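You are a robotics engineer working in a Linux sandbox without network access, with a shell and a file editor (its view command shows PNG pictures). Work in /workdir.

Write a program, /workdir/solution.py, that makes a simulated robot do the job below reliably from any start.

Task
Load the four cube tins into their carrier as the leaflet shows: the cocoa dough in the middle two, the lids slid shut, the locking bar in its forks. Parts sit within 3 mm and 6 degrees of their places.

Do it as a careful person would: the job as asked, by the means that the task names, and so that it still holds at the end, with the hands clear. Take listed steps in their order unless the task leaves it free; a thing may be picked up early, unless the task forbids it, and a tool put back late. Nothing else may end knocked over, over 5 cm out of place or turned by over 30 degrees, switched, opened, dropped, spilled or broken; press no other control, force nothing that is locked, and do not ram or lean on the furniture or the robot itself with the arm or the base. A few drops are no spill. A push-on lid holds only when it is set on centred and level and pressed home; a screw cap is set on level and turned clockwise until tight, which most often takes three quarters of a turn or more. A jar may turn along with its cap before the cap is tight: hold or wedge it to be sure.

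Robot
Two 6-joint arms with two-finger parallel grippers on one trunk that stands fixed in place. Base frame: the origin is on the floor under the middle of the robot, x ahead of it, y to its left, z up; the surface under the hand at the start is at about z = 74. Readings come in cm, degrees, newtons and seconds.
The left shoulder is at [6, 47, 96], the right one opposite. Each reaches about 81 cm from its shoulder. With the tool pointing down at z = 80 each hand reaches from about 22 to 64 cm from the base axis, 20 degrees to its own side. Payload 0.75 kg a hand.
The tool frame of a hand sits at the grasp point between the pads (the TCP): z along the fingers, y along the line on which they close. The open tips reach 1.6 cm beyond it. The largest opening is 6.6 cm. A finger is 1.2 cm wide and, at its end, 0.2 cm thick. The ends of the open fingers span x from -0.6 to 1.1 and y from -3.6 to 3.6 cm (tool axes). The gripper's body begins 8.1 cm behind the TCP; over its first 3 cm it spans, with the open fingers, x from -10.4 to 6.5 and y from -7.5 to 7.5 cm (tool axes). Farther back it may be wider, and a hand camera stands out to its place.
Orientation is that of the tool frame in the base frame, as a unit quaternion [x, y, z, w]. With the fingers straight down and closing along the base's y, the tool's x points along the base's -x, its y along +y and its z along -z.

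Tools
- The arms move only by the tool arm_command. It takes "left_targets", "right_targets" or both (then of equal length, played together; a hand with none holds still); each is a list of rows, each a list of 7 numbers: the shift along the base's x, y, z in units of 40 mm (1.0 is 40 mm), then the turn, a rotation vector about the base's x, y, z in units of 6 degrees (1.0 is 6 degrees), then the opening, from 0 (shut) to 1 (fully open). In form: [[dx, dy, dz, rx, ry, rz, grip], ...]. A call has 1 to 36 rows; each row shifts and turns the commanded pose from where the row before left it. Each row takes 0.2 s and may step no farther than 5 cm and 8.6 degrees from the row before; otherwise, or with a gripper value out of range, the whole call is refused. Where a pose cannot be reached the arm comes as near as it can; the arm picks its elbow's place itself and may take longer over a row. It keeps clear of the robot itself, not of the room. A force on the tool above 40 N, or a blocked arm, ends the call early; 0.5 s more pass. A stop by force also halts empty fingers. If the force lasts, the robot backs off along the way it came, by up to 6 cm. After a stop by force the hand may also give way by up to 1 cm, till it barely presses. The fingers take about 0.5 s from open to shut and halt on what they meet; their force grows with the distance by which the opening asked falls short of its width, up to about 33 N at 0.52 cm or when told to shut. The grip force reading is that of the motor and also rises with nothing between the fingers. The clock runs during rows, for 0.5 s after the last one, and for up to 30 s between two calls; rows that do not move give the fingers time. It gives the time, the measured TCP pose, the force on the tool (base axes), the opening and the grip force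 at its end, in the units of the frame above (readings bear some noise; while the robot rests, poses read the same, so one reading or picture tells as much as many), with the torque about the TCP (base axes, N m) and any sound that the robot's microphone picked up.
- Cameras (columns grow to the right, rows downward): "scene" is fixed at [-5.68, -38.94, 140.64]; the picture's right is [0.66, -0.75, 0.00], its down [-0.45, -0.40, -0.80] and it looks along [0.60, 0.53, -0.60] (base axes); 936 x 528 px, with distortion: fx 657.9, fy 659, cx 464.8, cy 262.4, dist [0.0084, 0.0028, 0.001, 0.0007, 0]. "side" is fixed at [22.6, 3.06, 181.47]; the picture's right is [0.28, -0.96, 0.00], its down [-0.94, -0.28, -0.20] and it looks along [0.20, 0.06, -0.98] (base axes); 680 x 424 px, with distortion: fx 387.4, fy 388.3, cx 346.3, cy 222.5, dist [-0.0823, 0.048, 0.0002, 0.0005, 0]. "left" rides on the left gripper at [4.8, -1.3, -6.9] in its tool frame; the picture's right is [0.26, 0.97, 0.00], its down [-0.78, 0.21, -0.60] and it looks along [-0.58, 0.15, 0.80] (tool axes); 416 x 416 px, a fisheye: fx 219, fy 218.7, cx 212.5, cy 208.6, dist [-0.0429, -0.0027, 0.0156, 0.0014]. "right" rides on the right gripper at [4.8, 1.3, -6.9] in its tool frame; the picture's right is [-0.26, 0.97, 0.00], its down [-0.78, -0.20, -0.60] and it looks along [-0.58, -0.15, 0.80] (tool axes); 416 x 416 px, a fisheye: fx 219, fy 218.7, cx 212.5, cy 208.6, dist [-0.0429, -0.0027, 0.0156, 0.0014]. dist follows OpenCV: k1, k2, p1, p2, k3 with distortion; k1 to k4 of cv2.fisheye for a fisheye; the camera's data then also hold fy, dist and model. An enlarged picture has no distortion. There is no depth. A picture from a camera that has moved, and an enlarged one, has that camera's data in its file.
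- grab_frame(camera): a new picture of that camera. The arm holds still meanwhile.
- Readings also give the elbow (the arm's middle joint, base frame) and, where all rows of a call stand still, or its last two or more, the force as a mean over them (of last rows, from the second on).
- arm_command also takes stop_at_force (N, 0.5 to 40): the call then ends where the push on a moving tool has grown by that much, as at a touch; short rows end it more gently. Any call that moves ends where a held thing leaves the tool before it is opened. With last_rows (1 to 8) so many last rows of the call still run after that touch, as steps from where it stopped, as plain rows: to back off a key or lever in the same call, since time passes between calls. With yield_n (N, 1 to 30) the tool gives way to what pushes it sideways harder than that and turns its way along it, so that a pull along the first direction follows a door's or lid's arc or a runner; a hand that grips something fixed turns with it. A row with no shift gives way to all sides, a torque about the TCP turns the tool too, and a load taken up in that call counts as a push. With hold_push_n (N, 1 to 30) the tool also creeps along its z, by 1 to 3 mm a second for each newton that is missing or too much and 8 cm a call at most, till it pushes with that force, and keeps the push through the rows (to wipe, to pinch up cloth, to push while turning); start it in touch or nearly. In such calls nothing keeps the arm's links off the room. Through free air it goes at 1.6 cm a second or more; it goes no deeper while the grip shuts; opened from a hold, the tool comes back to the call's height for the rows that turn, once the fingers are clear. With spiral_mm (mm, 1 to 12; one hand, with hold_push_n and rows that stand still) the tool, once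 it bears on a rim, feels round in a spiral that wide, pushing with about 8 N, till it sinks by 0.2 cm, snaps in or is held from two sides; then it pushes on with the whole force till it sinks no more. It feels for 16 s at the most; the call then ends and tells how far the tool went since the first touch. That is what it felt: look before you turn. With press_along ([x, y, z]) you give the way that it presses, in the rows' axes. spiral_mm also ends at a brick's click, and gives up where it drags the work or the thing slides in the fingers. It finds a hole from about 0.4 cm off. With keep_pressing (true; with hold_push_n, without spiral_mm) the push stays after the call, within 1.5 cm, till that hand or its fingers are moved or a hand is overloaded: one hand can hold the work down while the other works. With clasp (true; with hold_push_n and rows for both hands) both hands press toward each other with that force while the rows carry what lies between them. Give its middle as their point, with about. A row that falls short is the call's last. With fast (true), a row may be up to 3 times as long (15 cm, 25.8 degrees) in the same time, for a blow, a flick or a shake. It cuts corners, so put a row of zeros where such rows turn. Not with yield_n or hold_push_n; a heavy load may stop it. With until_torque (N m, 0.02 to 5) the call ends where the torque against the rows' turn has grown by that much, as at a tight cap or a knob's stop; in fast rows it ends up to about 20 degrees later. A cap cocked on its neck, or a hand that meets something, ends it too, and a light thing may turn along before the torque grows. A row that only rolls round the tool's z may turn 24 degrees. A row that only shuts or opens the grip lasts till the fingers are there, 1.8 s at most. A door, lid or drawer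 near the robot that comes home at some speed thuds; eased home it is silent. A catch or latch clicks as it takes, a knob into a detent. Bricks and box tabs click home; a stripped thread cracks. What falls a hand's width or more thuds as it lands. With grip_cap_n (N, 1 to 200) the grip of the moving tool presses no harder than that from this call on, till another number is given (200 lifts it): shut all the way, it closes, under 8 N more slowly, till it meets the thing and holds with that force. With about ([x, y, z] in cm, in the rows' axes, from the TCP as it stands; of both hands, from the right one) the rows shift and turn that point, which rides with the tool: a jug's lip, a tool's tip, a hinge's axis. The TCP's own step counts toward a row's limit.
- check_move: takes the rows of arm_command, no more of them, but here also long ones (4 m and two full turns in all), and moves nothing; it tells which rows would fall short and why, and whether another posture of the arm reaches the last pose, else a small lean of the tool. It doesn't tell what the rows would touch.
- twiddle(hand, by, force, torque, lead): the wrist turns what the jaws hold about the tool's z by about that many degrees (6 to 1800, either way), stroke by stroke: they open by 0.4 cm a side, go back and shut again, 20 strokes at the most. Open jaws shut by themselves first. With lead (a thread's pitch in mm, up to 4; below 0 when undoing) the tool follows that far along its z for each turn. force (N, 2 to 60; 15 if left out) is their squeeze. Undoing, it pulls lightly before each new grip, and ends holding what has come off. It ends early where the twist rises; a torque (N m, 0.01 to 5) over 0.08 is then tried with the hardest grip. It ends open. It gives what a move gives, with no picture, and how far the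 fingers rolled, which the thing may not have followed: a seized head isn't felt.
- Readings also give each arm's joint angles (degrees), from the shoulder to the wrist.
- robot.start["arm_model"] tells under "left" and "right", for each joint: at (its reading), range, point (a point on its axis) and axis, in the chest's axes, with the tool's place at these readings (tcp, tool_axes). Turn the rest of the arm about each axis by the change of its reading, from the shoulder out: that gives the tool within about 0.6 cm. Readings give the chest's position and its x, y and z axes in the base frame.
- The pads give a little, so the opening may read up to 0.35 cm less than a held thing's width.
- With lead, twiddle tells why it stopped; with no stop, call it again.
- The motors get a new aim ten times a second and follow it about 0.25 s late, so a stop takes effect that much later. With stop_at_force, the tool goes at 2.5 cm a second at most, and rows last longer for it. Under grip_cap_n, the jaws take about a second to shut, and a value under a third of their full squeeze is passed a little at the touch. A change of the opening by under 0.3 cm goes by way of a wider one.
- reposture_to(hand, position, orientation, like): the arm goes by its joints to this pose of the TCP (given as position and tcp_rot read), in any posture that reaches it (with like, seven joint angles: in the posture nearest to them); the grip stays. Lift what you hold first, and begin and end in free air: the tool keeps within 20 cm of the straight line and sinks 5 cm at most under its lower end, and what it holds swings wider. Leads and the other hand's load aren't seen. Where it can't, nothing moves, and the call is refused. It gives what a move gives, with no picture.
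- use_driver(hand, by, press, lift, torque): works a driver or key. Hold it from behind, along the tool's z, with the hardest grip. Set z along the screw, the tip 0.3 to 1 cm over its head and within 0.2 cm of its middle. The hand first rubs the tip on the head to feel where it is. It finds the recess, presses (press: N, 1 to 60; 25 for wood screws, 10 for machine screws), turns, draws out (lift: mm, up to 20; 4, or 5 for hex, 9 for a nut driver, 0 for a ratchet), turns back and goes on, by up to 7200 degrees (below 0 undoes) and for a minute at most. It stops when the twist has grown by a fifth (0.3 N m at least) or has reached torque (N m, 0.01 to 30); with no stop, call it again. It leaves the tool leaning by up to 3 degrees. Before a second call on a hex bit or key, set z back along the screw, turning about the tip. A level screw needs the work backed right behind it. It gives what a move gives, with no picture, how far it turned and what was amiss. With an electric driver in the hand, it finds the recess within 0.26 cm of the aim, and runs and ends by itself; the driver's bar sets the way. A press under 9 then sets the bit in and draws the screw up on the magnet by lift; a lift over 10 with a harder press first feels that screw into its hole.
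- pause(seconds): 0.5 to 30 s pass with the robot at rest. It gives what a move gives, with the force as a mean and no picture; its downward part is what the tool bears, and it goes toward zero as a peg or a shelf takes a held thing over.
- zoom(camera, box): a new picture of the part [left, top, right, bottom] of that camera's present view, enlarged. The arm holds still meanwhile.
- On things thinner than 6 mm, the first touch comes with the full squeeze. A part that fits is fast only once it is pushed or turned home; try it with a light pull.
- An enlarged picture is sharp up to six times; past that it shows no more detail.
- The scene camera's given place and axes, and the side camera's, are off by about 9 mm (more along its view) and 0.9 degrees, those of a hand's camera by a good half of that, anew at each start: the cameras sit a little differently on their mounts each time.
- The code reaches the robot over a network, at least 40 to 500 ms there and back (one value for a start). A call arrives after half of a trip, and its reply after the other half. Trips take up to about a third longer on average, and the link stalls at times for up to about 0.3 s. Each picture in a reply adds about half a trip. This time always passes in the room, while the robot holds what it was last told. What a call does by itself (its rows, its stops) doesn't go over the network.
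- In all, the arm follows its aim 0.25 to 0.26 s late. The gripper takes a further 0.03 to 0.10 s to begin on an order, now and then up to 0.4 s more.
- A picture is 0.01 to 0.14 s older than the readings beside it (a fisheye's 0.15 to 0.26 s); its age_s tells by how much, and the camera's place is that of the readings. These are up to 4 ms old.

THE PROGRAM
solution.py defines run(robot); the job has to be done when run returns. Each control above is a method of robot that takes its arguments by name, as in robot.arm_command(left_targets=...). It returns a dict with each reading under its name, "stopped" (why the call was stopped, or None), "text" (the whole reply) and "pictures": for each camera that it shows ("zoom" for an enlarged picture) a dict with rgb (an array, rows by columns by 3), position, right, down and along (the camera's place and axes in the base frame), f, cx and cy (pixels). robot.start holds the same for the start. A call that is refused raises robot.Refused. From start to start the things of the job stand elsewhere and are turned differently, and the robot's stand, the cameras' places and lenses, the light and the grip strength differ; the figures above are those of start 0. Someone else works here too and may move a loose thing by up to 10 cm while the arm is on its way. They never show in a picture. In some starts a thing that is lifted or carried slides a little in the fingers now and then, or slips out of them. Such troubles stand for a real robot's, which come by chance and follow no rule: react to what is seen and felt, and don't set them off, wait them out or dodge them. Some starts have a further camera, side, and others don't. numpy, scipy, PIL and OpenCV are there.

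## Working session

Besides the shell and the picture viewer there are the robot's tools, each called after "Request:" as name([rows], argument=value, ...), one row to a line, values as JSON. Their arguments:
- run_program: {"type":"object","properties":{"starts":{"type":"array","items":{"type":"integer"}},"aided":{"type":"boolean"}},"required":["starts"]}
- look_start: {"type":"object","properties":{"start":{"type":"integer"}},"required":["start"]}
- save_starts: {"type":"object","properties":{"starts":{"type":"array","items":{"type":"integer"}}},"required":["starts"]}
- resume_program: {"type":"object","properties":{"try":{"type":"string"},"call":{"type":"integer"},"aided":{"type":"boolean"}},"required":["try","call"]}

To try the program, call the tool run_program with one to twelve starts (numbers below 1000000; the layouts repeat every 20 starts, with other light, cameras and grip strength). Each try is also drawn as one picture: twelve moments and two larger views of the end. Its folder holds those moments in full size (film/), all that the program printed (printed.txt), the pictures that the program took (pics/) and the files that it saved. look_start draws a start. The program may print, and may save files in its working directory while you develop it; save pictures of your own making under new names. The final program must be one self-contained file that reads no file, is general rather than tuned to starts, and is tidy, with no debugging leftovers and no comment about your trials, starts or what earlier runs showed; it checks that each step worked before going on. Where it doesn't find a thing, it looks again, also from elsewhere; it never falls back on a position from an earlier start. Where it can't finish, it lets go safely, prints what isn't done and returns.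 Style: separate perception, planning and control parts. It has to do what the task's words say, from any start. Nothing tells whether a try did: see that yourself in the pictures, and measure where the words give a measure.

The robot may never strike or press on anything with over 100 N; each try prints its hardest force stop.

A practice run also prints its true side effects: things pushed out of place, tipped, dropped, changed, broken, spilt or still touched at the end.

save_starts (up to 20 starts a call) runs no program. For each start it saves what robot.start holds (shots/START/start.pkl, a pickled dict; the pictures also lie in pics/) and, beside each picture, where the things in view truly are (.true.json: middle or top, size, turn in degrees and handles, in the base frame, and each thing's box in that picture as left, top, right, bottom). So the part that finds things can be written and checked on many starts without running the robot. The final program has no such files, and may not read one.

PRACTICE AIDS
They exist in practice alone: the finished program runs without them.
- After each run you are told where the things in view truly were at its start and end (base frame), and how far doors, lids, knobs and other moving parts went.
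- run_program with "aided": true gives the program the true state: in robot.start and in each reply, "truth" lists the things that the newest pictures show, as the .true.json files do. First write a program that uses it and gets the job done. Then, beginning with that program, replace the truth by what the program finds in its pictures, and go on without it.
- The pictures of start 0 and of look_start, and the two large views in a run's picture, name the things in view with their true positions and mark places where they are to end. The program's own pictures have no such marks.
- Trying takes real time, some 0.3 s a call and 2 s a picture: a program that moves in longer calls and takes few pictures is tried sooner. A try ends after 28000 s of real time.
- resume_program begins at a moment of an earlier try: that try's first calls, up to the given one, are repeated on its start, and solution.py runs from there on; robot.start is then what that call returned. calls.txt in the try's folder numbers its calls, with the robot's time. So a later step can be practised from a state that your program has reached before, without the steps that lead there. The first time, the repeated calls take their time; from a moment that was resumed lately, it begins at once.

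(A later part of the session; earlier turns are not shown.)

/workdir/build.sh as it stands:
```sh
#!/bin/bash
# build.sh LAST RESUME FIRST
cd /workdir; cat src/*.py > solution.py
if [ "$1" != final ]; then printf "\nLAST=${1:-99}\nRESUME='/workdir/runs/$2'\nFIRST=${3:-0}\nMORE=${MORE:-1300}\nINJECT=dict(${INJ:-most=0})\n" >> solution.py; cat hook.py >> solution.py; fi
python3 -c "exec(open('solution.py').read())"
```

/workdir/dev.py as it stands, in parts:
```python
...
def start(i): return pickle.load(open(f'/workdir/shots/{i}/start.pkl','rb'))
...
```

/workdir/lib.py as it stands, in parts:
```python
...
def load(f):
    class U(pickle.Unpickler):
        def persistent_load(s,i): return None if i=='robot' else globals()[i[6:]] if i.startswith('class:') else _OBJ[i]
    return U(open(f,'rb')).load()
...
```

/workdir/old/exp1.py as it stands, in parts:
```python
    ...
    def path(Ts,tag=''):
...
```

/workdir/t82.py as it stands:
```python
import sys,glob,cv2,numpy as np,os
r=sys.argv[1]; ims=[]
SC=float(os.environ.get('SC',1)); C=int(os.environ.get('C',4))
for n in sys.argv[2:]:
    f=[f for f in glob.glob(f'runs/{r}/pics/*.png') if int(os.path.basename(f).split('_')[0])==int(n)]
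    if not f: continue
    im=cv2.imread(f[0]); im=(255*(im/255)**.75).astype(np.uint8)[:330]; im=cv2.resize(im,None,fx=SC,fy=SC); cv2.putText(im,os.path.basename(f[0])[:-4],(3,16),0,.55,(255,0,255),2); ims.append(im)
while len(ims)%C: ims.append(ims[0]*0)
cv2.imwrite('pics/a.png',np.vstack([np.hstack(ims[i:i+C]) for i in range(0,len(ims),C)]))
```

View /workdir/pics/a.png

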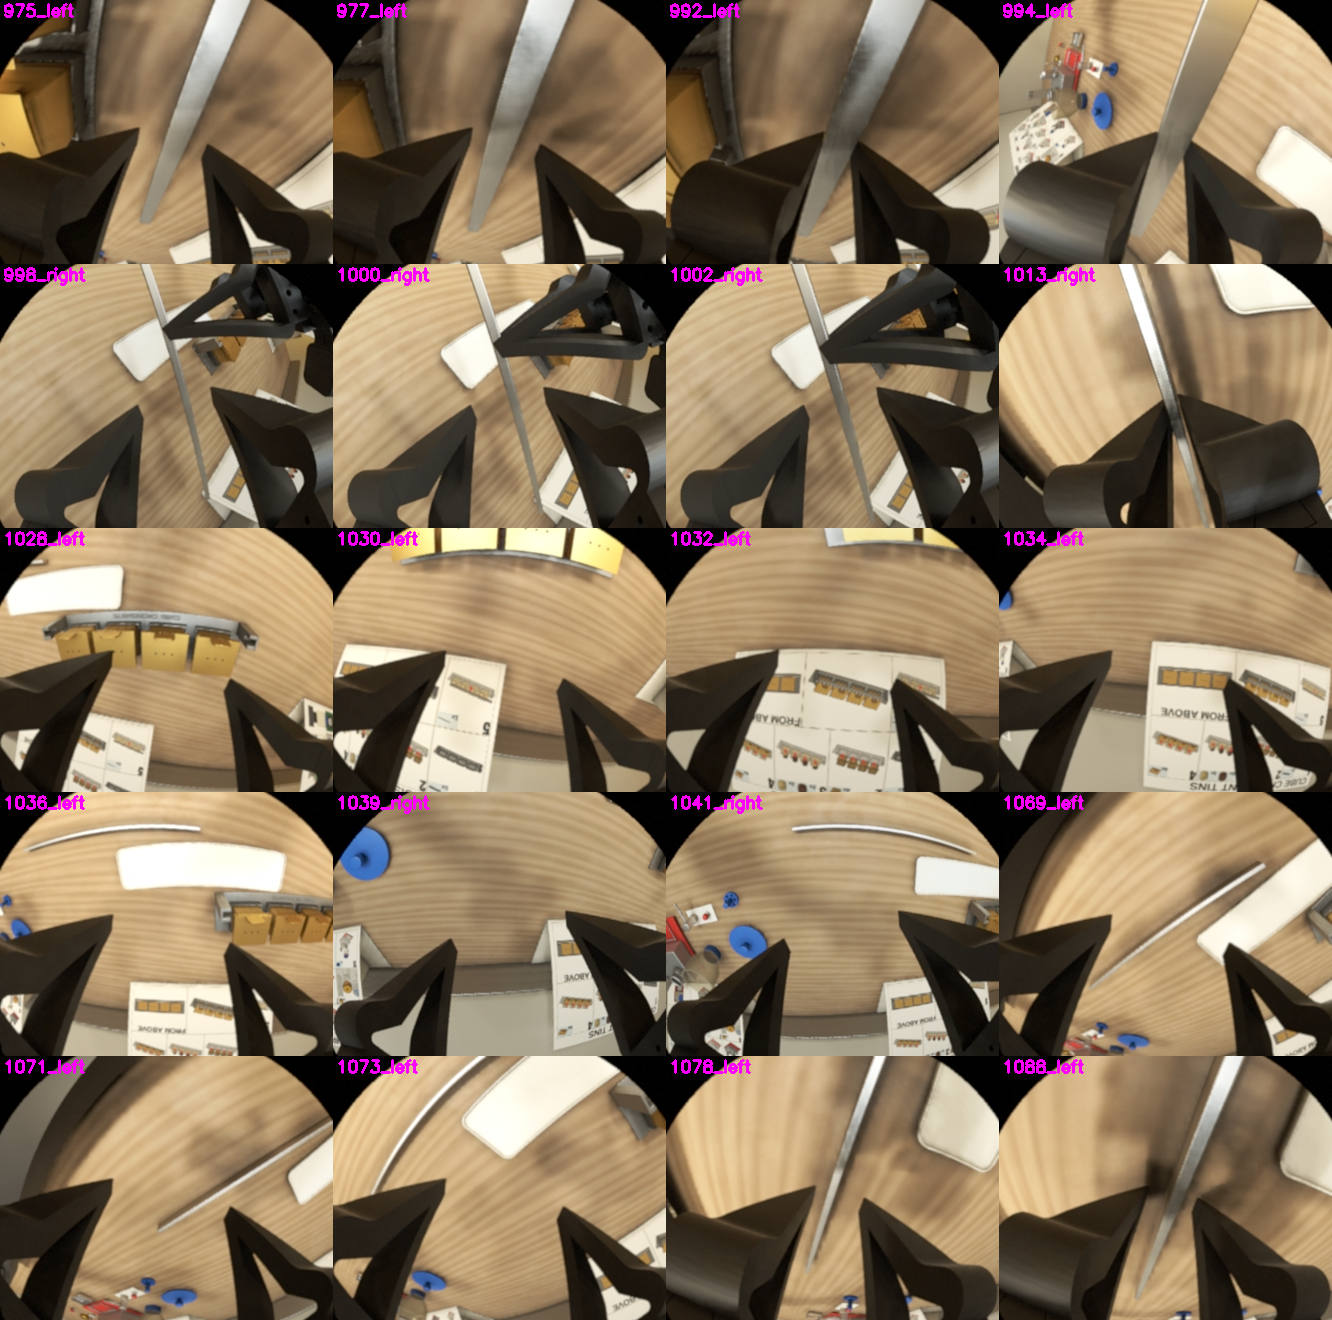

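```bash
cd /workdir && SC=0.7 C=5 python3 t82.py 054_start4105 1092 1096 1098 1104 1107 1116 1118 1120 1122 1124 1140 1142 1148 1165 1173 1253 1255 1261 1264 1273; for n in 1092 1096 1098 1104 1107 1116; do cut -c1-40 runs/054_start4105/pics/${n}_left.json; echo; done; cat src/b3_sight.py
```

```text
{"position": [35.02, 9.08, 81.34], "righ

{"position": [34.85, 9.17, 82.94], "righ

{"position": [42.04, 45.47, 94.09], "rig

{"position": [42.16, 45.48, 94.32], "rig

{"position": [34.74, 9.52, 84.23], "righ

{"position": [34.47, 40.6, 102.93], "rig



# ----------------------------------------------------------------------------
# Finding parts in a picture
# ----------------------------------------------------------------------------

Fix = namedtuple("Fix", "kind frame error support shown")
Spread = namedtuple("Spread", "x y yaw lean height", defaults=[0.5, 0.5, 3.0, 0.7, 0.3])
SURE = 0.55


def camera_mount(view, reading, width):
    """The hand camera's true pose in the tool frame, from the outlines of the fingers."""
    tips = Shape([finger_solid(side, 2.0) + [0, side * width / 2, 0] for side in (1, -1)], 0.4,
                 lambda middles: middles[:, 2] > -1.2, rounded=True)
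    shadow = copy.copy(view)
    dark = np.clip(view.rgb.max(2, keepdims=True), 45, 70).repeat(3, 2).astype(np.float32)
    shadow.tones = np.log(cv2.GaussianBlur(dark, (0, 0), 0.7))
    spread = [0.35, 0.35, 0.8, 0.4, 0.4, 0.4]

    def place(values):
        return nudge(values) @ inverse(view.frame) @ reading

    rough = [fit(tips, [(shadow, place, ())], spread, 40, [*shift, 0, 0, 0], 2.0)[0]
             for shift in box([-0.6, 0, 0.6], [-0.6, 0, 0.6], np.linspace(-3.2, 3.2, 9))]
    values, support = surest(fit(tips, [(view, place, ())], spread, 4, start) for start in rough)
    return inverse(place(values)), support


def slipped(hold, values):
    """A part's pose in the tool frame, shifted and turned about the point where it is pinched."""
    return pose(PINCH) @ nudge(values) @ pose(-PINCH) @ hold


class Sight:
    """A hand camera's picture, with the hand's reading, the reading's likely error, and what blocks the view."""

    CELL = 0.15

    def __init__(self, view, hand):
        self.view, self.mount, self.motors, self.reading = view, hand.mount, hand.motors, hand.reading
        self.error, self.tied = hand.usual_error, False
        self.screens = [(shape, inverse(self.mount) @ frame) for shape, frame in hand.fingers()]

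    @property
    def tool(self):
        return offset(self.reading, self.error)

    def camera(self, error=None):
        return offset(self.reading, self.error if error is None else error) @ self.mount

    def tie(self, fix, frame):
        """Correct the hand's pose so that a part that was found comes to lie at the frame."""
        self.error = difference(frame @ inverse(fix.frame) @ offset(self.reading, fix.error), self.reading)
        self.tied = True

    def locate(self, kind, guess, spread=Spread(), others=(), wide=True):
        """Fit a part that stands near the guess; the hand's height and lean are corrected along with it."""
        def state(values):
            return (nudged(guess, kind.middle, [values[0], values[1], 0, 0, 0, values[2]]),
                    self.error + [0, 0, values[3], values[4], values[5], 0])

        def place(values):
            frame, error = state(values)
            return inverse(self.camera(error)) @ frame

        yaw = 0.01 if kind in ROLLS and lean_of(guess) < 45 else spread.yaw
        spreads = [spread.x, spread.y, yaw, spread.height, spread.lean, spread.lean]
        looks = [(self.view, place, self.screens + self.nearby(others))]
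        values, support = search(kind.shape, looks, spreads) if wide else fit(kind.shape, looks, spreads, 6)
        return Fix(kind, *state(values), support * self.tint_match(kind, place(values), looks[0][2]),
                   self.share_shown(kind, place(values), looks[0][2]))

    def grasped(self, kind, hold, others=()):
        """Where a part lies in the tool frame, the support for that, and whether it has slid from the given hold.

        A bar is seen edge-on and a roll in a tin only in part, so it takes more to believe that they have slid.
        """
        def place(values):
            return inverse(self.mount) @ slipped(hold, values)

        looks = [(self.view, place, self.screens[:2] + self.nearby(others))]
        still = fit(kind.shape, looks, [0.15, 0.1, 0.15] + ([0.1] * 3 if kind in ROLLS else [0.7, 1.0, 0.7]), 6)
        slid = surest(fit(kind.shape, looks, [0.5, 0.15, 0.5, 2, 25, 2], 14, [0, 0, 0.2, 0, swing, 0])
                      for swing in range(-30, 31, 10))
        vague = kind is BAR or (kind in ROLLS and self.share_shown(kind, place(still[0]), looks[0][2]) < 0.72)
        has_slid = slid[1] > still[1] + (0.33 if vague else 0.09)
        in_camera = place(slid[0] if has_slid else still[0])
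        return self.mount @ in_camera, max(still[1], slid[1]) * self.tint_match(kind, in_camera, looks[0][2]), has_slid

    def share_shown(self, kind, in_camera, screens):
        points = apply(in_camera, kind.shape.middles[kind.shape.visible(inverse(in_camera)[:3, 3])[0]])
        return (self.view.shows(self.view.project(points)) & ~screened(points, screens)).mean()

    def uncovered(self, screens):
        """A mask of the picture without the outlines of the posed shapes."""
        clear = np.ones((self.view.height, self.view.width), np.float32)
        for shape, frame in screens:
            for solid in shape.solids:
                cv2.fillConvexPoly(clear, cv2.convexHull(self.view.project(apply(frame, solid)).astype(np.int32)), 0)
        return cv2.erode(clear, np.ones((5, 5)))

    def bareness(self, points, parts):
        """For a grid of points on the table: 3 wood, 2 something else, 1 behind one of the parts, 0 not shown."""
        pixels = self.view.project(apply(inverse(self.camera()), points))
        shown = self.view.shows(pixels) & (self.view.sample(self.uncovered(self.screens), pixels) > 0.5)
        tones = self.view.sample(self.view.tones, pixels)
        shown &= (tones.max(2) > np.log(115)) & (pixels[..., 1] < 0.6 * self.view.height)
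        red = tones[..., 0] - tones[..., 1]
        wood = (red > np.percentile(red[shown], 60) - 0.07) & (np.abs(self.view.sample(self.view.yellow, pixels)) < 0.12)
        behind = self.view.sample(cv2.erode(self.uncovered(self.nearby(parts)), np.ones((7, 7))), pixels) < 0.5
        return shown * np.where(behind, 1, 2 + wood)

    def stain(self, kind, points, parts):
        """For a grid of points: 1 where the kind's tint shows though none of the parts is there, -1 where it does not."""
        pixels = self.view.project(apply(inverse(self.camera()), points))
        shown = self.view.shows(pixels) * self.view.sample(self.uncovered(self.screens), pixels)
        vacant = self.view.sample(self.uncovered(self.nearby(part for part in parts if part.kind.tint)), pixels)
        tinted = kind.tint * self.view.sample(self.view.yellow, pixels) > 0.12
        return shown * vacant * np.where(tinted, 1.0, -1.0)

    def has_spiral(self, frame):
        """Whether the picture shows the ridges of a roll's top round the frame's origin."""
        disc = np.array([rot_z(angle) @ [radius, 0, 0] for angle in range(0, 360, 20) for radius in np.linspace(0.2, 1.1, 10)])
        pixels = self.view.project(apply(inverse(self.camera()) @ frame, disc))
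        greys = np.log(self.view.sample(self.view.rgb, pixels[None])[0].mean(1) + 10)
        plane = disc + [0, 0, 1]
        return np.median(np.abs(greys - plane @ np.linalg.lstsq(plane, greys, rcond=None)[0])) > 0.045

    def roughness(self, frame, others):
        """How strong the picture's edges are on a square round the frame's origin; 0 if that is not in plain view."""
        in_camera, steps = inverse(self.camera()) @ frame, np.linspace(-1.9, 1.9, 13)
        points = apply(in_camera, box(steps, steps, [0]))
        pixels = self.view.project(points)
        shown = self.view.shows(pixels) & ~screened(points, self.screens + self.nearby(others))
        if shown.mean() < 0.95 or unit(in_camera[:3, 3]) @ in_camera[:3, 2] > -0.35:
            return 0.0
        greys = self.view.sample(self.view.tones, pixels.reshape(13, 13, 2)).mean(2)
        return np.percentile(np.abs(ndimage.laplace(greys))[1:-1, 1:-1], 92)

    def nearby(self, parts):
        return [(part.kind.shape, inverse(self.camera()) @ part.frame) for part in parts]

    def tint_match(self, kind, in_camera, screens):
        """1 where the picture has the part's tint, falling to 0 where it has another."""
        corners = kind.shape.middles
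        points = apply(in_camera, 0.7 * corners + 0.3 * corners.mean(0))
        pixels = self.view.project(points)
        shown = self.view.shows(pixels) & ~screened(points, screens)
        if not kind.tint or not shown.any():
            return 1.0
        yellow = self.view.sample(self.view.yellow, pixels[None, shown])[0]
        glare = self.view.sample(self.view.rgb, pixels[None, shown])[0, :, 1] > 240
        return float(np.clip(2 * ((kind.tint * yellow > 0.09) | (glare & (kind.tint * yellow > 0))).mean(), 0, 1))

    def find(self, kind, centre, radius, yaw=0.0, swing=180.0, most=5, lean=0.7, others=()):
        """The parts of a kind that stand within the radius of a point, the surest first."""
        fixes, spread = [], Spread(0.5 + lean / 3, 0.5 + lean / 3, 3.0, lean)
        for guess in self._spots(kind, centre, radius, yaw, min(swing, kind.period / 2), most, others):
            turns = [turn for turn in kind.turns if abs(wrap(yaw_of(guess) + turn - yaw)) <= swing + 1]
            fixes.append(max((self.locate(kind, guess @ pose(rotation=rot_z(turn)), spread, others, lean > 1)
                              for turn in turns), key=lambda fix: fix.support))
        return sorted(fixes, key=lambda fix: -fix.support)

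    def _plan_view(self, kind, centre, cells, others):
        """The picture as from above at the level of the kind's outline: edge bearings, what shows, and tint."""
        steps = self.CELL * np.arange(-cells, cells + 1)
        grid = np.stack(np.meshgrid(steps, steps, [kind.level], indexing="ij"), -1)[:, :, 0] + centre
        pixels = self.view.project(apply(inverse(self.camera()), grid))
        taller = [part for part in others if part.frame[2, 3] + part.kind.level > centre[2] + kind.level]
        shown = self.view.shows(pixels) * self.view.sample(self.uncovered(self.screens + self.nearby(taller)), pixels)
        dx, dy = np.gradient(self.view.sample(self.view.tones, pixels), axis=(0, 1))
        power = (dx * dx + dy * dy).sum(2) + EDGE_CONTRAST ** 2
        tinted = np.clip(kind.tint * self.view.sample(self.view.yellow, pixels) / 0.08 - 1, -1, 1)
        layers = np.dstack([(dy * dy - dx * dx).sum(2) / power, -2 * (dx * dy).sum(2) / power, np.ones_like(power), tinted])
        return cv2.GaussianBlur((layers * shown[..., None]).astype(np.float32), (0, 0), 1.0)

    def _spots(self, kind, centre, radius, yaw, swing, most, others):
        """Poses at which the plan view looks like the kind's outline."""
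        reach, size = int(radius / self.CELL), int(kind.radius / self.CELL) + 2
        plan = self._plan_view(kind, centre, reach + size, others)
        count = int(np.radians(swing) * kind.radius / 0.45 + 0.9)
        yaws = yaw + swing * np.arange(-count, count + 1) / max(count, 1)
        scores = []
        for angle in yaws:
            cells = np.rint(kind.outline @ rot_z(angle)[:2, :2].T / self.CELL).astype(np.int32) + size
            doubled = 2 * (kind.bearings + np.radians(angle))
            stencil = np.zeros((2 * size + 1, 2 * size + 1, 4), np.float32)
            marks = np.stack([np.cos(doubled), np.sin(doubled), np.full(len(cells), -0.2), np.zeros(len(cells))], 1)
            np.add.at(stencil, tuple(cells.T), marks / len(cells))
            inside = cv2.fillConvexPoly(np.zeros(stencil.shape[:2], np.float32), cv2.convexHull(cells[:, ::-1].copy()), 1)
            stencil[..., 3] = 0.15 * abs(kind.tint) * inside / inside.sum()
            scores.append(cv2.matchTemplate(plan, stencil, cv2.TM_CCORR))
        score, turn = np.max(scores, 0), yaws[np.argmax(scores, 0)]
        peaks = np.argwhere((score == ndimage.maximum_filter(score, 21)) & (score > (0.25 if kind.tint else 0.05)))
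        peaks = sorted(map(tuple, peaks), key=lambda cell: -score[cell])[:most]
        return [pose(centre + self.CELL * np.array([i - reach, j - reach, 0]), rot_z(turn[i, j])) for i, j in peaks]


def gauge(part, spread, sights, others, quick=False):
    """Fit a part to pictures whose cameras' places are known; gives its pose and the support for it."""
    def frame_of(values):
        return nudged(part.frame, part.kind.middle, values)

    looks = [(sight.view, lambda values, back=inverse(sight.camera()): back @ frame_of(values),
              sight.screens + sight.nearby(others)) for sight in sights]
    shape = part.kind.shape
    values, support = fit(shape, looks, spread, 14, finest=1.5) if quick else search(shape, looks, spread)
    return frame_of(values), support * sights[0].tint_match(part.kind, looks[0][1](values), looks[0][2])


def runs_through(frame, parts):
    """Whether a bar in that pose would pierce one of the parts."""
    axis = apply(frame, BAR.middle + np.linspace(*BAR_ENDS, 60))
    return (axis[:, 2] < ground(axis, parts, 0.0) - 3.0).any()


def make_out(guess, points, sights, others):
    """The pose of a part that lies as guessed or any way up at one of the points, and the support for it."""
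    def evidence(result):
        frame, support = result
        if kind in ROLLS and kind.pitch_of(frame) == 90 and sights[-1].has_spiral(pose(apply(frame, kind.middle) + kind.middle)):
            support *= 0.7
        if kind is BAR and runs_through(frame, [other for other in others if other.sound]):
            support = 0.0
        edges = [Edges(sight.view, kind.shape, inverse(sight.camera()) @ frame, 3, sight.screens + sight.nearby(others))
                 for sight in sights]
        return max(0.0, support - 0.2) * sum(found.evidence() for found in edges)

    def ranked(starts):
        return sorted((gauge(Part(kind, start), spread, sights, others, True) for start in starts), key=evidence)

    def openness(frame):
        """A tin's mouth shows inner edges, its other faces are blank, and a face that is not seen may be either."""
        seen = [sight.roughness(frame @ pose([0, 0, TIN_HEIGHT]), others) for sight in sights]
        return max(seen) or 0.2, evidence((frame, 1))

    kind = guess.kind
    if kind is BAR:
        turns = [rot_z(yaw_of(guess.frame)) @ rot_x(rise) @ rot_y(pitch) for pitch in kind.lies for rise in (-9, 0, 9)]
        spread = np.array([0.8, 1.5, 0.5, 5, 0.5, 4])
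    else:
        turns = [rot_z(turn) @ rot_y(pitch) for pitch, period in kind.lies.items() for turn in range(0, period, 30)]
        spread = np.array([1.2, 1.2, 0.4, 12, 12, 15])
    rough = ranked(kind.resting(point, height, turn) for point in points for turn in turns
                   for height in {TABLE_Z + TRAY_FLOOR, *(ground(point[None], others, margin)[0] for margin in (0, 2.5))})
    if kind is BAR:
        rough = ranked(frame @ pose([0, along, 0]) for frame, _ in rough[-3:] for along in range(-20, 21, 2))
    rivals = [guess] + [Part(kind, frame) for frame, _ in rough[-8:]]
    frame, support = max((gauge(rival, 0.4 * spread, sights, others) for rival in rivals), key=evidence)
    if kind is TIN:
        frame = max((frame @ pose(kind.middle, turn) @ pose(-kind.middle)
                     for turn in (*map(rot_y, range(0, 360, 90)), rot_x(90), rot_x(-90))), key=openness)
        frame = min((frame @ pose(rotation=rot_z(spin)) for spin in range(0, 360, 90)), key=lambda frame: frame[2, 0])
    if kind in ROLLS:
        ends = [frame, frame @ pose([0, 0, ROLL_HEIGHT], rot_x(180))]
        sight, end = max(itertools.product(sights, (0, 1)),
                         key=lambda view: unit(apply(inverse(ends[view[1]]), view[0].camera()[:3, 3]) - 2 * kind.middle)[2])
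        frame = ends[end if sight.has_spiral(ends[end] @ pose([0, 0, ROLL_HEIGHT])) else 1 - end]
    return frame, support
```

View /workdir/pics/a.png

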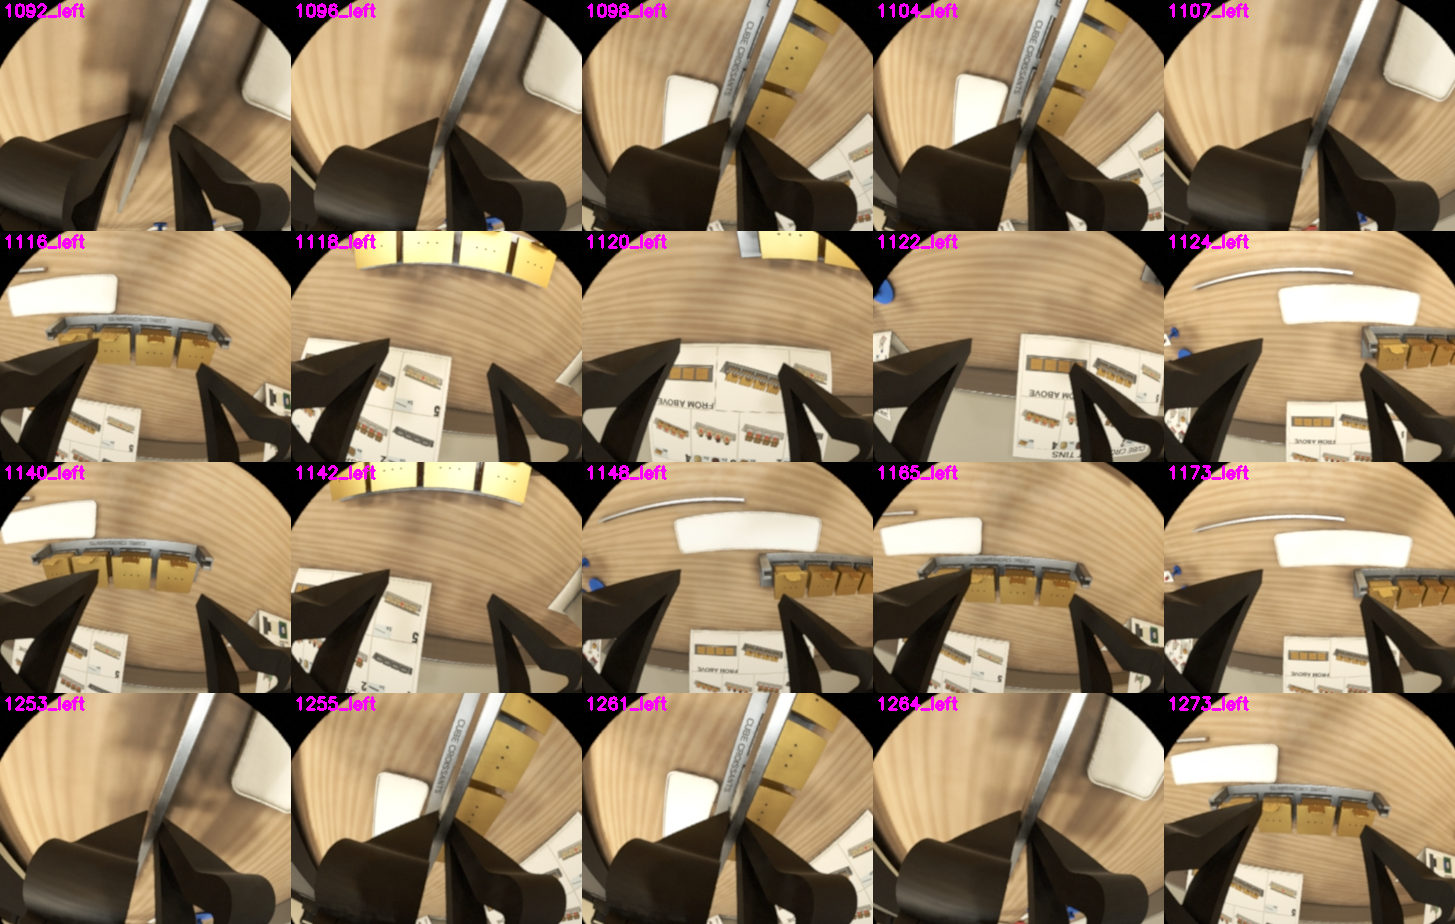

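```bash
cd /workdir && python3 - <<'E'
import glob,os,json
r='runs/054_start4105'
ps=sorted((int(os.path.basename(f).split('_')[0]),os.path.basename(f)[:-4]) for f in glob.glob(r+'/pics/*.png') if not os.path.basename(f).startswith('000'))
gs=[l.split() for l in open(r+'/calls.txt') if 'grab' in l]
out=[]
for p,g in zip(ps,gs):
    if 640<float(g[1])<1110:
        j=json.load(open(f'{r}/pics/{p[1]}.json'))
        out.append(f"{p[1].replace('_left','L').replace('_right','R')}/c{g[0]}/{float(g[1]):.0f}s@"+','.join('%.0f'%x for x in j['position']))
print('  '.join(out))
E
```

```text
321L/c283/642s@48,42,102  323L/c285/646s@49,27,99  325L/c287/650s@46,10,97  327L/c289/655s@31,16,104  330R/c292/661s@45,-10,100  332R/c294/666s@31,-10,103  336L/c297/703s@53,20,94  339L/c299/707s@52,8,92  341L/c301/711s@62,27,92  345L/c305/730s@64,31,83  347L/c307/734s@66,31,82  349L/c309/737s@65,31,81  389L/c347/792s@36,42,102  391L/c349/796s@52,41,102  393L/c351/800s@53,26,98  395L/c353/805s@51,9,97  397L/c355/809s@35,15,103  400R/c358/816s@50,-12,99  402R/c360/820s@35,-11,103  406L/c363/858s@53,20,94  408L/c365/862s@52,8,92  410L/c367/866s@63,27,92  414L/c371/888s@64,31,82  416L/c373/891s@65,31,82  418L/c375/894s@65,31,81  420L/c377/897s@65,31,82  422L/c379/901s@65,31,81  441L/c397/939s@33,45,103  443L/c399/943s@50,45,102  445L/c401/948s@51,30,98  448L/c403/952s@48,13,97  450L/c405/956s@33,19,103  453R/c408/963s@47,-8,99  455R/c410/968s@32,-7,104  466L/c421/997s@32,41,103  468L/c423/1001s@49,40,102  471L/c425/1006s@50,25,98  473L/c427/1010s@47,8,97  475L/c429/1014s@32,14,103  478R/c432/1021s@47,-12,100  480R/c434/1025s@32,-12,103  484L/c437/1061s@51,38,94  486L/c439/1064s@57,26,95  488L/c441/1068s@60,48,95  491L/c444/1084s@31,30,95  493L/c446/1087s@32,16,95  495L/c448/1091s@43,35,95  498L/c451/1100s@29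,36,95  500L/c453/1103s@32,22,95  502L/c455/1107s@41,42,95
```

```bash
cd /workdir && SC=0.7 C=5 python3 t82.py 054_start4105 321 323 327 345 349 389 391 393 397 414 422 441 443 445 450 466 468 471 475 486; sed -n '309,347p;379,397p' runs/054_start4105/calls.txt | awk '{printf "%s:%s ",$1,$2}'
```

```text
309:736.9 310:738.3 311:739.4 312:740.5 313:741.5 314:742.6 315:743.7 316:744.8 317:745.9 318:746.9 319:748.0 320:749.1 321:750.2 322:751.2 323:752.3 324:753.4 325:754.5 326:755.5 327:756.6 328:757.7 329:758.8 330:759.9 331:760.9 332:762.2 333:763.3 334:765.8 335:766.9 336:768.2 337:770.4 338:771.7 339:772.8 340:775.3 341:776.4 342:777.7 343:779.2 344:785.5 345:787.8 346:791.5 347:791.7 379:900.6 380:902.1 381:903.2 382:904.3 383:905.4 384:906.4 385:914.1 386:916.4 387:917.7 388:919.0 389:920.1 390:922.6 391:923.7 392:925.0 393:927.2 394:933.4 395:935.3 396:938.8 397:939.0 
```

View /workdir/pics/a.png

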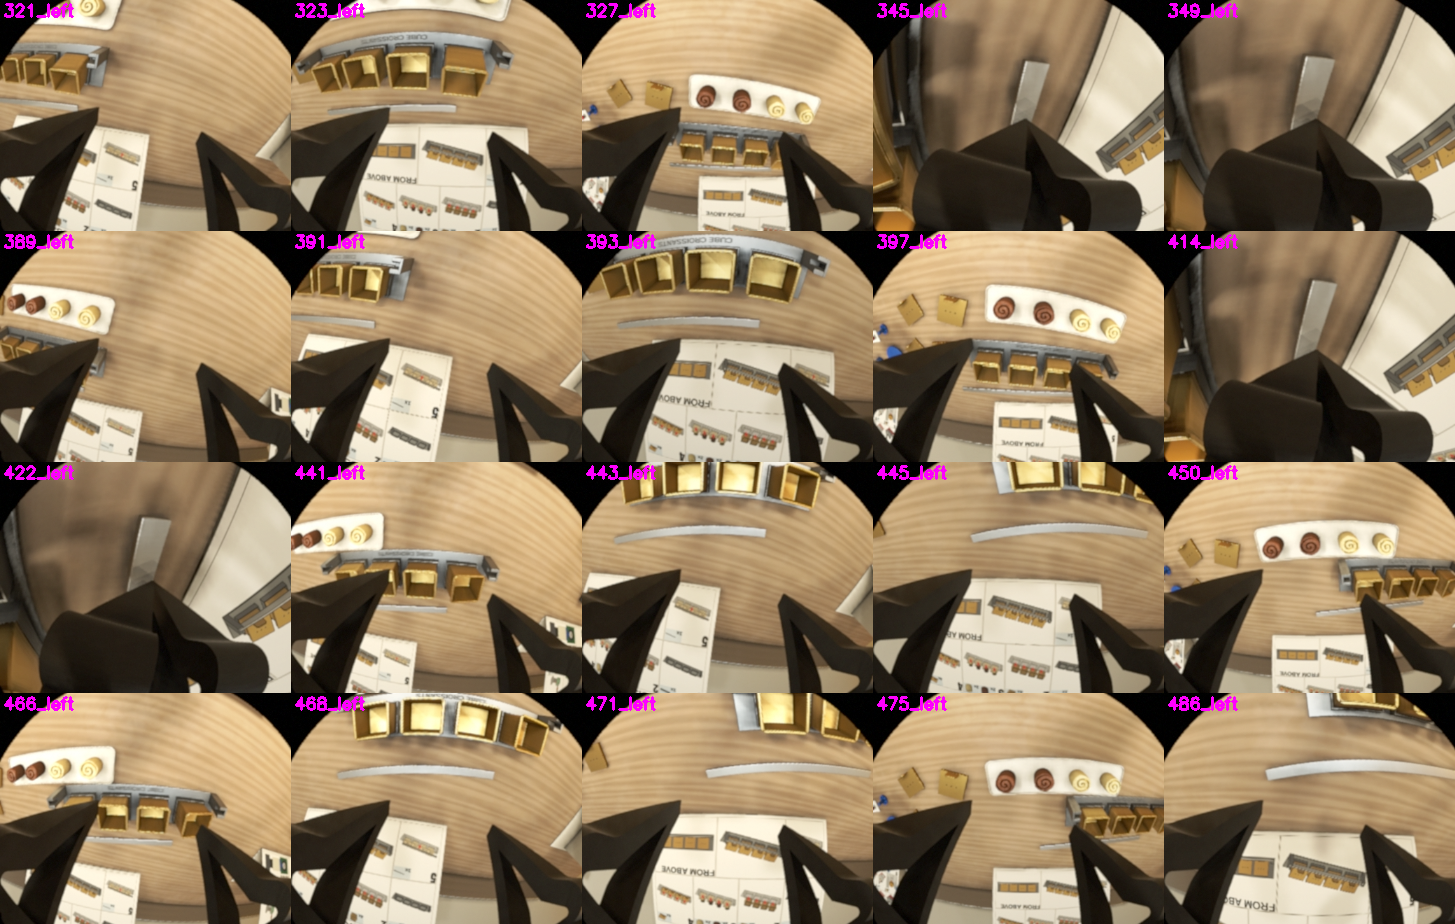

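```bash
cd /workdir && cat > solution.py <<'E'
import numpy as np
def run(robot):
    for k in ("left_position","left_tcp_rot","left_force","left_joint angles"): print(k, robot.start.get(k))
    r=robot.grab_frame(camera="scene")
    for t in r.get("truth",[]):
        if any(w in t["name"] for w in ("bar","carrier","cube tin","leaflet")): print(t["name"],t["centre"],t.get("turn"),t.get("tilt"))
    robot.zoom(camera="scene",box=[280,130,580,400])
    try: robot.grab_frame(camera="side")
    except Exception as e: print(e)
    print(hasattr(robot,"Refused"))
E
```

```text
(no output)
```

Request:
resume_program(try="054_start4105", call=384, aided=true)

```text
start 4105: the program ran to its end; ended at 907 s after 3 calls; force stops 0; side effects: cube bar is still touched; picture: runs/055_start4105/film.png
truly, at the start (base frame, cm): tin carrier middle [59.2, 16.5, 77.2], turned -88.0 degrees; cube tin middle [41.3, 41.2, 76.7], turned -85.0 degrees; frozen plain dough roll middle [45.9, 31.0, 76.4], turned -95.0 degrees; sliding lid middle [44.7, -1.8, 75.4], turned -110.0 degrees; cube tin middle [41.8, 50.7, 76.7], turned -101.0 degrees; frozen cocoa dough roll middle [44.7, 17.0, 76.4], turned -25.0 degrees; sliding lid middle [42.9, -13.9, 75.4], turned -69.0 degrees; cube tin middle [57.2, 40.7, 76.7], turned -74.0 degrees; frozen cocoa dough roll middle [44.1, 10.1, 76.4], turned 45.0 degrees; sliding lid middle [55.8, -6.4, 75.4], turned -91.0 degrees; cube tin middle [60.5, 51.6, 76.7], turned -115.0 degrees; frozen plain dough roll middle [45.3, 24.0, 76.4], turned 115.0 degrees; sliding lid middle [55.3, -16.6, 75.4], turned -59.0 degrees; locking bar middle [67.8, 12.0, 74.8], turned -90.0 degrees; dough tray middle [45.0, 20.5, 74.4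], turned -95.0 degrees; valve cage middle [46.5, -28.5, 75.5], turned -90.0 degrees
truly, at the end (base frame, cm): tin carrier middle [57.3, 17.5, 77.2], turned -93.0 degrees; cube tin middle [57.6, 13.8, 77.1], turned -92.0 degrees; frozen plain dough roll middle [45.9, 31.0, 76.4], turned -95.0 degrees; sliding lid middle [44.7, -1.8, 75.4], turned -110.0 degrees; cube tin middle [57.9, 21.3, 77.1], turned -93.0 degrees; frozen cocoa dough roll middle [44.7, 17.0, 76.4], turned -25.0 degrees; sliding lid middle [42.9, -13.9, 75.4], turned -69.0 degrees; cube tin middle [57.3, 6.1, 77.1], turned -93.0 degrees; frozen cocoa dough roll middle [44.1, 10.1, 76.4], turned 45.0 degrees; sliding lid middle [55.8, -6.4, 75.4], turned -91.0 degrees; cube tin middle [58.3, 28.9, 77.1], turned -92.0 degrees; frozen plain dough roll middle [45.3, 24.0, 76.4], turned 115.0 degrees; sliding lid middle [55.3, -16.6, 75.4], turned -59.0 degrees; locking bar middle [69.4, 12.0, 74.3], turned -88.0 degrees; leaflet middle [83.1, 26.7, 87.3], turned -87.0 degrees; dough tray middle [45.0, 20.5, 74.4], turned -95.0 degrees
left_position [68.8, 24.88, 76.05]
left_tcp_rot [0.701, 0.673, 0.084, 0.218]
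left_force [-16.9, 5.7, 6.6]
left_joint angles [18.5, 63.0, 0.0, 47.5, 4.3, 42.7, -76.3]
tin carrier [57.3, 17.5, 77.2] None 0
cube tin [57.6, 13.8, 77.1] None 0
cube tin [57.9, 21.3, 77.1] None 0
cube tin [57.3, 6.1, 77.1] None 0
cube tin [58.3, 28.9, 77.1] None 0
locking bar [69.4, 12.0, 74.3] None 90
leaflet [83.1, 26.7, 87.3] None 0
True
```

```bash
cd /workdir && ./build.sh final; ls runs/055_start4105/pics; python3 - <<'E'
import cv2,glob,numpy as np
fs=sorted(glob.glob('/workdir/runs/055_start4105/pics/*.png'))
ims=[cv2.imread(f) for f in fs if 'zoom' in f or ('side' in f and not '000_' in f)]
ims=[cv2.resize((255*(i/255)**.6).astype(np.uint8),None,fx=600/i.shape[0],fy=600/i.shape[0]) for i in ims]
cv2.imwrite('/workdir/pics/a.png',np.hstack(ims))
E
cat src/b2_parts.py
```

```text
430_scene.json
430_scene.png
431_zoom.json
431_zoom.png
432_side.json
432_side.png


# ----------------------------------------------------------------------------
# The parts. Each frame has its origin under the part's middle, z up, and x the
# way that the lids slide.
# ----------------------------------------------------------------------------

TABLE_Z = 74.0
FULL_WIDTH = 6.6
TIP = np.array([0.44, 0, 1.6])
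PINCH = np.array([0.2, 0, 0.9])
TRAY_FLOOR = 0.4
CARRIER_FLOOR = 0.36
POCKET_TOP = 1.86
POCKET_PITCH = 7.6
POCKETS = [pose([0.5, POCKET_PITCH * k, CARRIER_FLOOR]) for k in (-1.5, -0.5, 0.5, 1.5)]
FORK_TOP = 6.4
BAR_SEAT = pose([-3.13, 0, 4.3])
BAR_HALF = 16.8
BAR_ENDS = np.array([[0, -BAR_HALF, 0], [0, BAR_HALF, 0]])
BAR_HEIGHT = 1.7
BAR_WIDTH = 0.6
BAR_FLIP = pose([0, 0, BAR_HEIGHT], rot_y(180))
TIN_HEIGHT = 5.4
TIN_FLOOR = 0.12
RIM_HALF = 2.95
ROLL_RADIUS = 1.85
ROLL_HEIGHT = 4.0
ROLL_SEAT = pose([-0.03, 0, 0.3])  # a little short, as the lid pushes the tin on through its play
LID_HALF = 3.17
LID_SKIRT = 0.62
LID_TOP = 0.82
TAB_HALF = 1.4
TAB_X = 0.13 - LID_HALF
TAB_TOP = 2.72
LID_SHUT = pose([0, 0, TIN_HEIGHT - LID_SKIRT])


def carrier_solids():
    floor, seat, slot = CARRIER_FLOOR, BAR_SEAT[2, 3], BAR_SEAT[0, 3]
    solids = [box([-4.3, 4.3], [-17.2, 17.2], [0, floor])]
    for pocket in POCKETS:
        solids += square_ring([(3.03, floor), (2.98, POCKET_TOP), (2.84, 1.55), (2.82, floor)], pocket[:2, 3])
    prongs = [[[slot + side * x, y, z] for y in (15.62, 17.2)
               for x, z in ((1.17, seat), (1.17, FORK_TOP), (0.62, FORK_TOP), (0.36, 6.0), (0.36, seat))]
              for side in (1, -1)]
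    return solids + mirrored(box([-4.3, -1.96], [15.62, 17.2], [floor, seat]),
                             box([-4.3, -1.96], [16.92, 17.2], [seat, FORK_TOP]), *prongs)


def tin_solids():
    wall = [[x, side * y, z] for x, y in ((2.6, 2.6), (2.7, 2.6)) for side in (1, -1) for z in (TIN_FLOOR, TIN_HEIGHT)]
    rim = [[x, side * y, z] for x, y in ((2.6, 2.6), (2.75, 2.75), (RIM_HALF, 2.55)) for side in (1, -1)
           for z in (TIN_HEIGHT - 0.3, TIN_HEIGHT)]
    sides = [np.array(solid) @ rot_z(90 * k).T for k in range(4) for solid in (wall, rim)]
    floor = np.vstack([box([-2.7, 2.7], [-2.6, 2.6], [0.03, TIN_FLOOR]), box([-2.6, 2.6], [-2.7, 2.7], [0.03, TIN_FLOOR])])
    return sides + [floor]


def lid_solids():
    back = -LID_HALF
    plate = [[x, y, z] for y in (-3.3, 3.3) for x, z in
             ((back, LID_TOP), (LID_HALF, LID_TOP), (LID_HALF - 0.4, LID_SKIRT), (back, LID_SKIRT))]
    tab = [[x, side * y, z] for x in (back, back + 0.26) for side in (1, -1) for y, z in
           ((TAB_HALF, LID_TOP), (TAB_HALF, TAB_TOP - 0.42), (TAB_HALF - 0.42, TAB_TOP))]
    stop = box([back, back + 0.24], [-2.72, 2.72], [0, LID_SKIRT])
    return [np.array(plate), np.array(tab), stop] + mirrored(box([back, LID_HALF - 0.62], [3.06, 3.3], [0, LID_SKIRT]))


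def roll_solids():
    around = np.radians(np.arange(0, 360, 18))
    profile = (1.68, 0), (1.83, 0.7), (1.83, 3.1), (1.77, 3.7), (1.57, ROLL_HEIGHT)
    return [np.array([[r * np.cos(a), r * np.sin(a), z] for a in around for r, z in profile])]


def finger_solid(side, depth):
    """A finger's wedge in the tool frame, shut, from its tip back to depth behind the grasp point."""
    tip = np.array([[-0.04, 0, 1.6], [0.92, 0, 1.6], [0.92, 0.22, 1.6], [-0.04, 0.22, 1.6]])
    root = np.array([[-1.33, 0.35, -2], [1.97, 0.39, -2], [1.65, 1.77, -2], [-1.4, 0.9, -2]])
    return np.vstack([tip, tip + (root - tip) * (depth + 1.6) / 3.6]) * [1, side, 1]


def knuckle_solid(side):
    around = np.radians(np.arange(0, 360, 45))
    return np.array([[x, side * (1.94 + 0.92 * np.cos(a)), 0.92 * np.sin(a) - 5.18] for a in around for x in (-0.2, 2.72)])


class Kind:
    """A sort of part.

    Seen from above it is told by its outline at the given level, which repeats after period degrees, and by its
    tint (1 yellower than the table, -1 redder). turns are the yaws that its outline cannot tell apart.
    lies are the pitches at which it can rest, from upright on, each with the yaw after which it then looks the same.
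    """

    def __init__(self, name, shape, level, tint, period, turns=(0,), lies=()):
        self.name, self.shape, self.level, self.tint = name, shape, level, tint
        self.period, self.turns, self.lies = period, turns, dict(lies)
        self.middle = np.array([0, 0, level / 2])
        flat = (np.abs(shape.middles[:, 2] - level) < 0.01) & (np.abs(shape.halves[:, 2]) < 0.01)
        shares = np.linspace(-0.8, 0.8, 5)[:, None]
        self.outline = (shape.middles[flat, None, :2] + shares * shape.halves[flat, None, :2]).reshape(-1, 2)
        self.bearings = np.repeat(np.arctan2(shape.halves[flat, 1], shape.halves[flat, 0]), len(shares))
        self.radius = np.linalg.norm(self.outline, axis=1).max()

    def pitch_of(self, frame):
        """The way of resting that is nearest to the pose."""
        return max(self.lies, key=lambda pitch: rot_y(pitch)[2] @ frame[2, :3])

    def resting(self, point, height, rotation):
        """The pose with that rotation which has the middle over the point and the lowest corner at the height."""
        return pose([*(point - rotation @ self.middle)[:2], height - (self.shape.corners @ rotation[2]).min()], rotation)


CARRIER = Kind("carrier", Shape(carrier_solids(), 1.3), POCKET_TOP, 0, 180, (0, 180))
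TIN = Kind("tin", Shape(tin_solids(), 0.8, lambda middles: np.abs(middles[:, 2] - TIN_HEIGHT + 0.3) > 0.01),
           TIN_HEIGHT, 1, 90, lies={0: 90, 87.3: 360, 180: 90})
LID = Kind("lid", Shape(lid_solids()), LID_TOP, 1, 90, (0, 90, -90, 180), {0: 360, -90: 360, 162.6: 360})
PLAIN = Kind("plain roll", Shape(roll_solids(), 0.6, rounded=True), ROLL_HEIGHT, 1, 1, lies={0: 30, 90: 180, 180: 30})
COCOA = Kind("cocoa roll", PLAIN.shape, ROLL_HEIGHT, -1, 1, lies=PLAIN.lies)
BAR = Kind("bar", Shape([box([-BAR_WIDTH / 2, BAR_WIDTH / 2], [-BAR_HALF, BAR_HALF], [0, BAR_HEIGHT])], 0.9,
                        lambda middles: np.where(np.abs(middles[:, 1]) > BAR_HALF - 0.1, 5.0, 1.0)),
           BAR_HEIGHT, 0, 180, lies={0: 180, 90: 180})
ROLLS = (PLAIN, COCOA, COCOA, PLAIN)
SEAT_SPREADS = {TIN: [0.4, 0.4, 0.6, 4, 4, 2], LID: [0.6, 0.2, 0.3, 2, 3, 2], BAR: [0.3, 0.3, 0.8, 2.5, 3, 1],
                **dict.fromkeys(ROLLS, [0.45, 0.45, 0.03, 0.1, 0.1, 0.01])}
TIN_PLAY = [0.1, 0.1, 0.02, 0.1, 0.1, 1.0]
FINGERS = {side: Shape([finger_solid(side, 5.5), knuckle_solid(side)], 5.0) for side in (1, -1)}


class Part:
    """A part on the table, or riding on a base: local is where it is on that, seat where it belongs.

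    It is sound while it is known to stand level on the table, or right in its seat.
    A trusted part, which is hard to see, is not looked for again till a hand has gone for it.
    """

    def __init__(self, kind, frame, sound=True):
        self.kind, self.local, self.sound = kind, frame, sound
        self.base, self.seat, self.trusted = None, None, False

    @property
    def frame(self):
        return self.local if self.base is None else self.base.frame @ self.local

    @property
    def middle(self):
        return apply(self.frame, self.kind.middle)

    @property
    def root(self):
        return self if self.base is None else self.base.root

    def put(self, frame, base=None):
        self.base, self.local = base, frame if base is None else inverse(base.frame) @ frame

    def blocks(self):
        """A level frame, and the corners in it of boxes that hold the part's solids."""
        frame = self.frame
        if frame[2, 2] > 0.9995:
            return frame, *self.kind.shape.bounds.transpose(1, 0, 2)
        level = pose(frame[:3, 3], rot_z(yaw_of(frame)))
        corners = apply(inverse(level) @ frame, self.kind.shape.corners)
        return level, corners.min(0)[None], corners.max(0)[None]


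def ground(points, parts, margin):
    """The height of the tallest thing under each point or within the margin of it."""
    height = np.full(len(points), TABLE_Z)
    for part in parts:
        frame, low, high = part.blocks()
        local = apply(inverse(frame), points)[:, None, :2]
        over = ((local > low[:, :2] - margin) & (local < high[:, :2] + margin)).all(2)
        height = np.maximum(height, (over * (high[:, 2] + frame[2, 3])).max(1))
    return height
```

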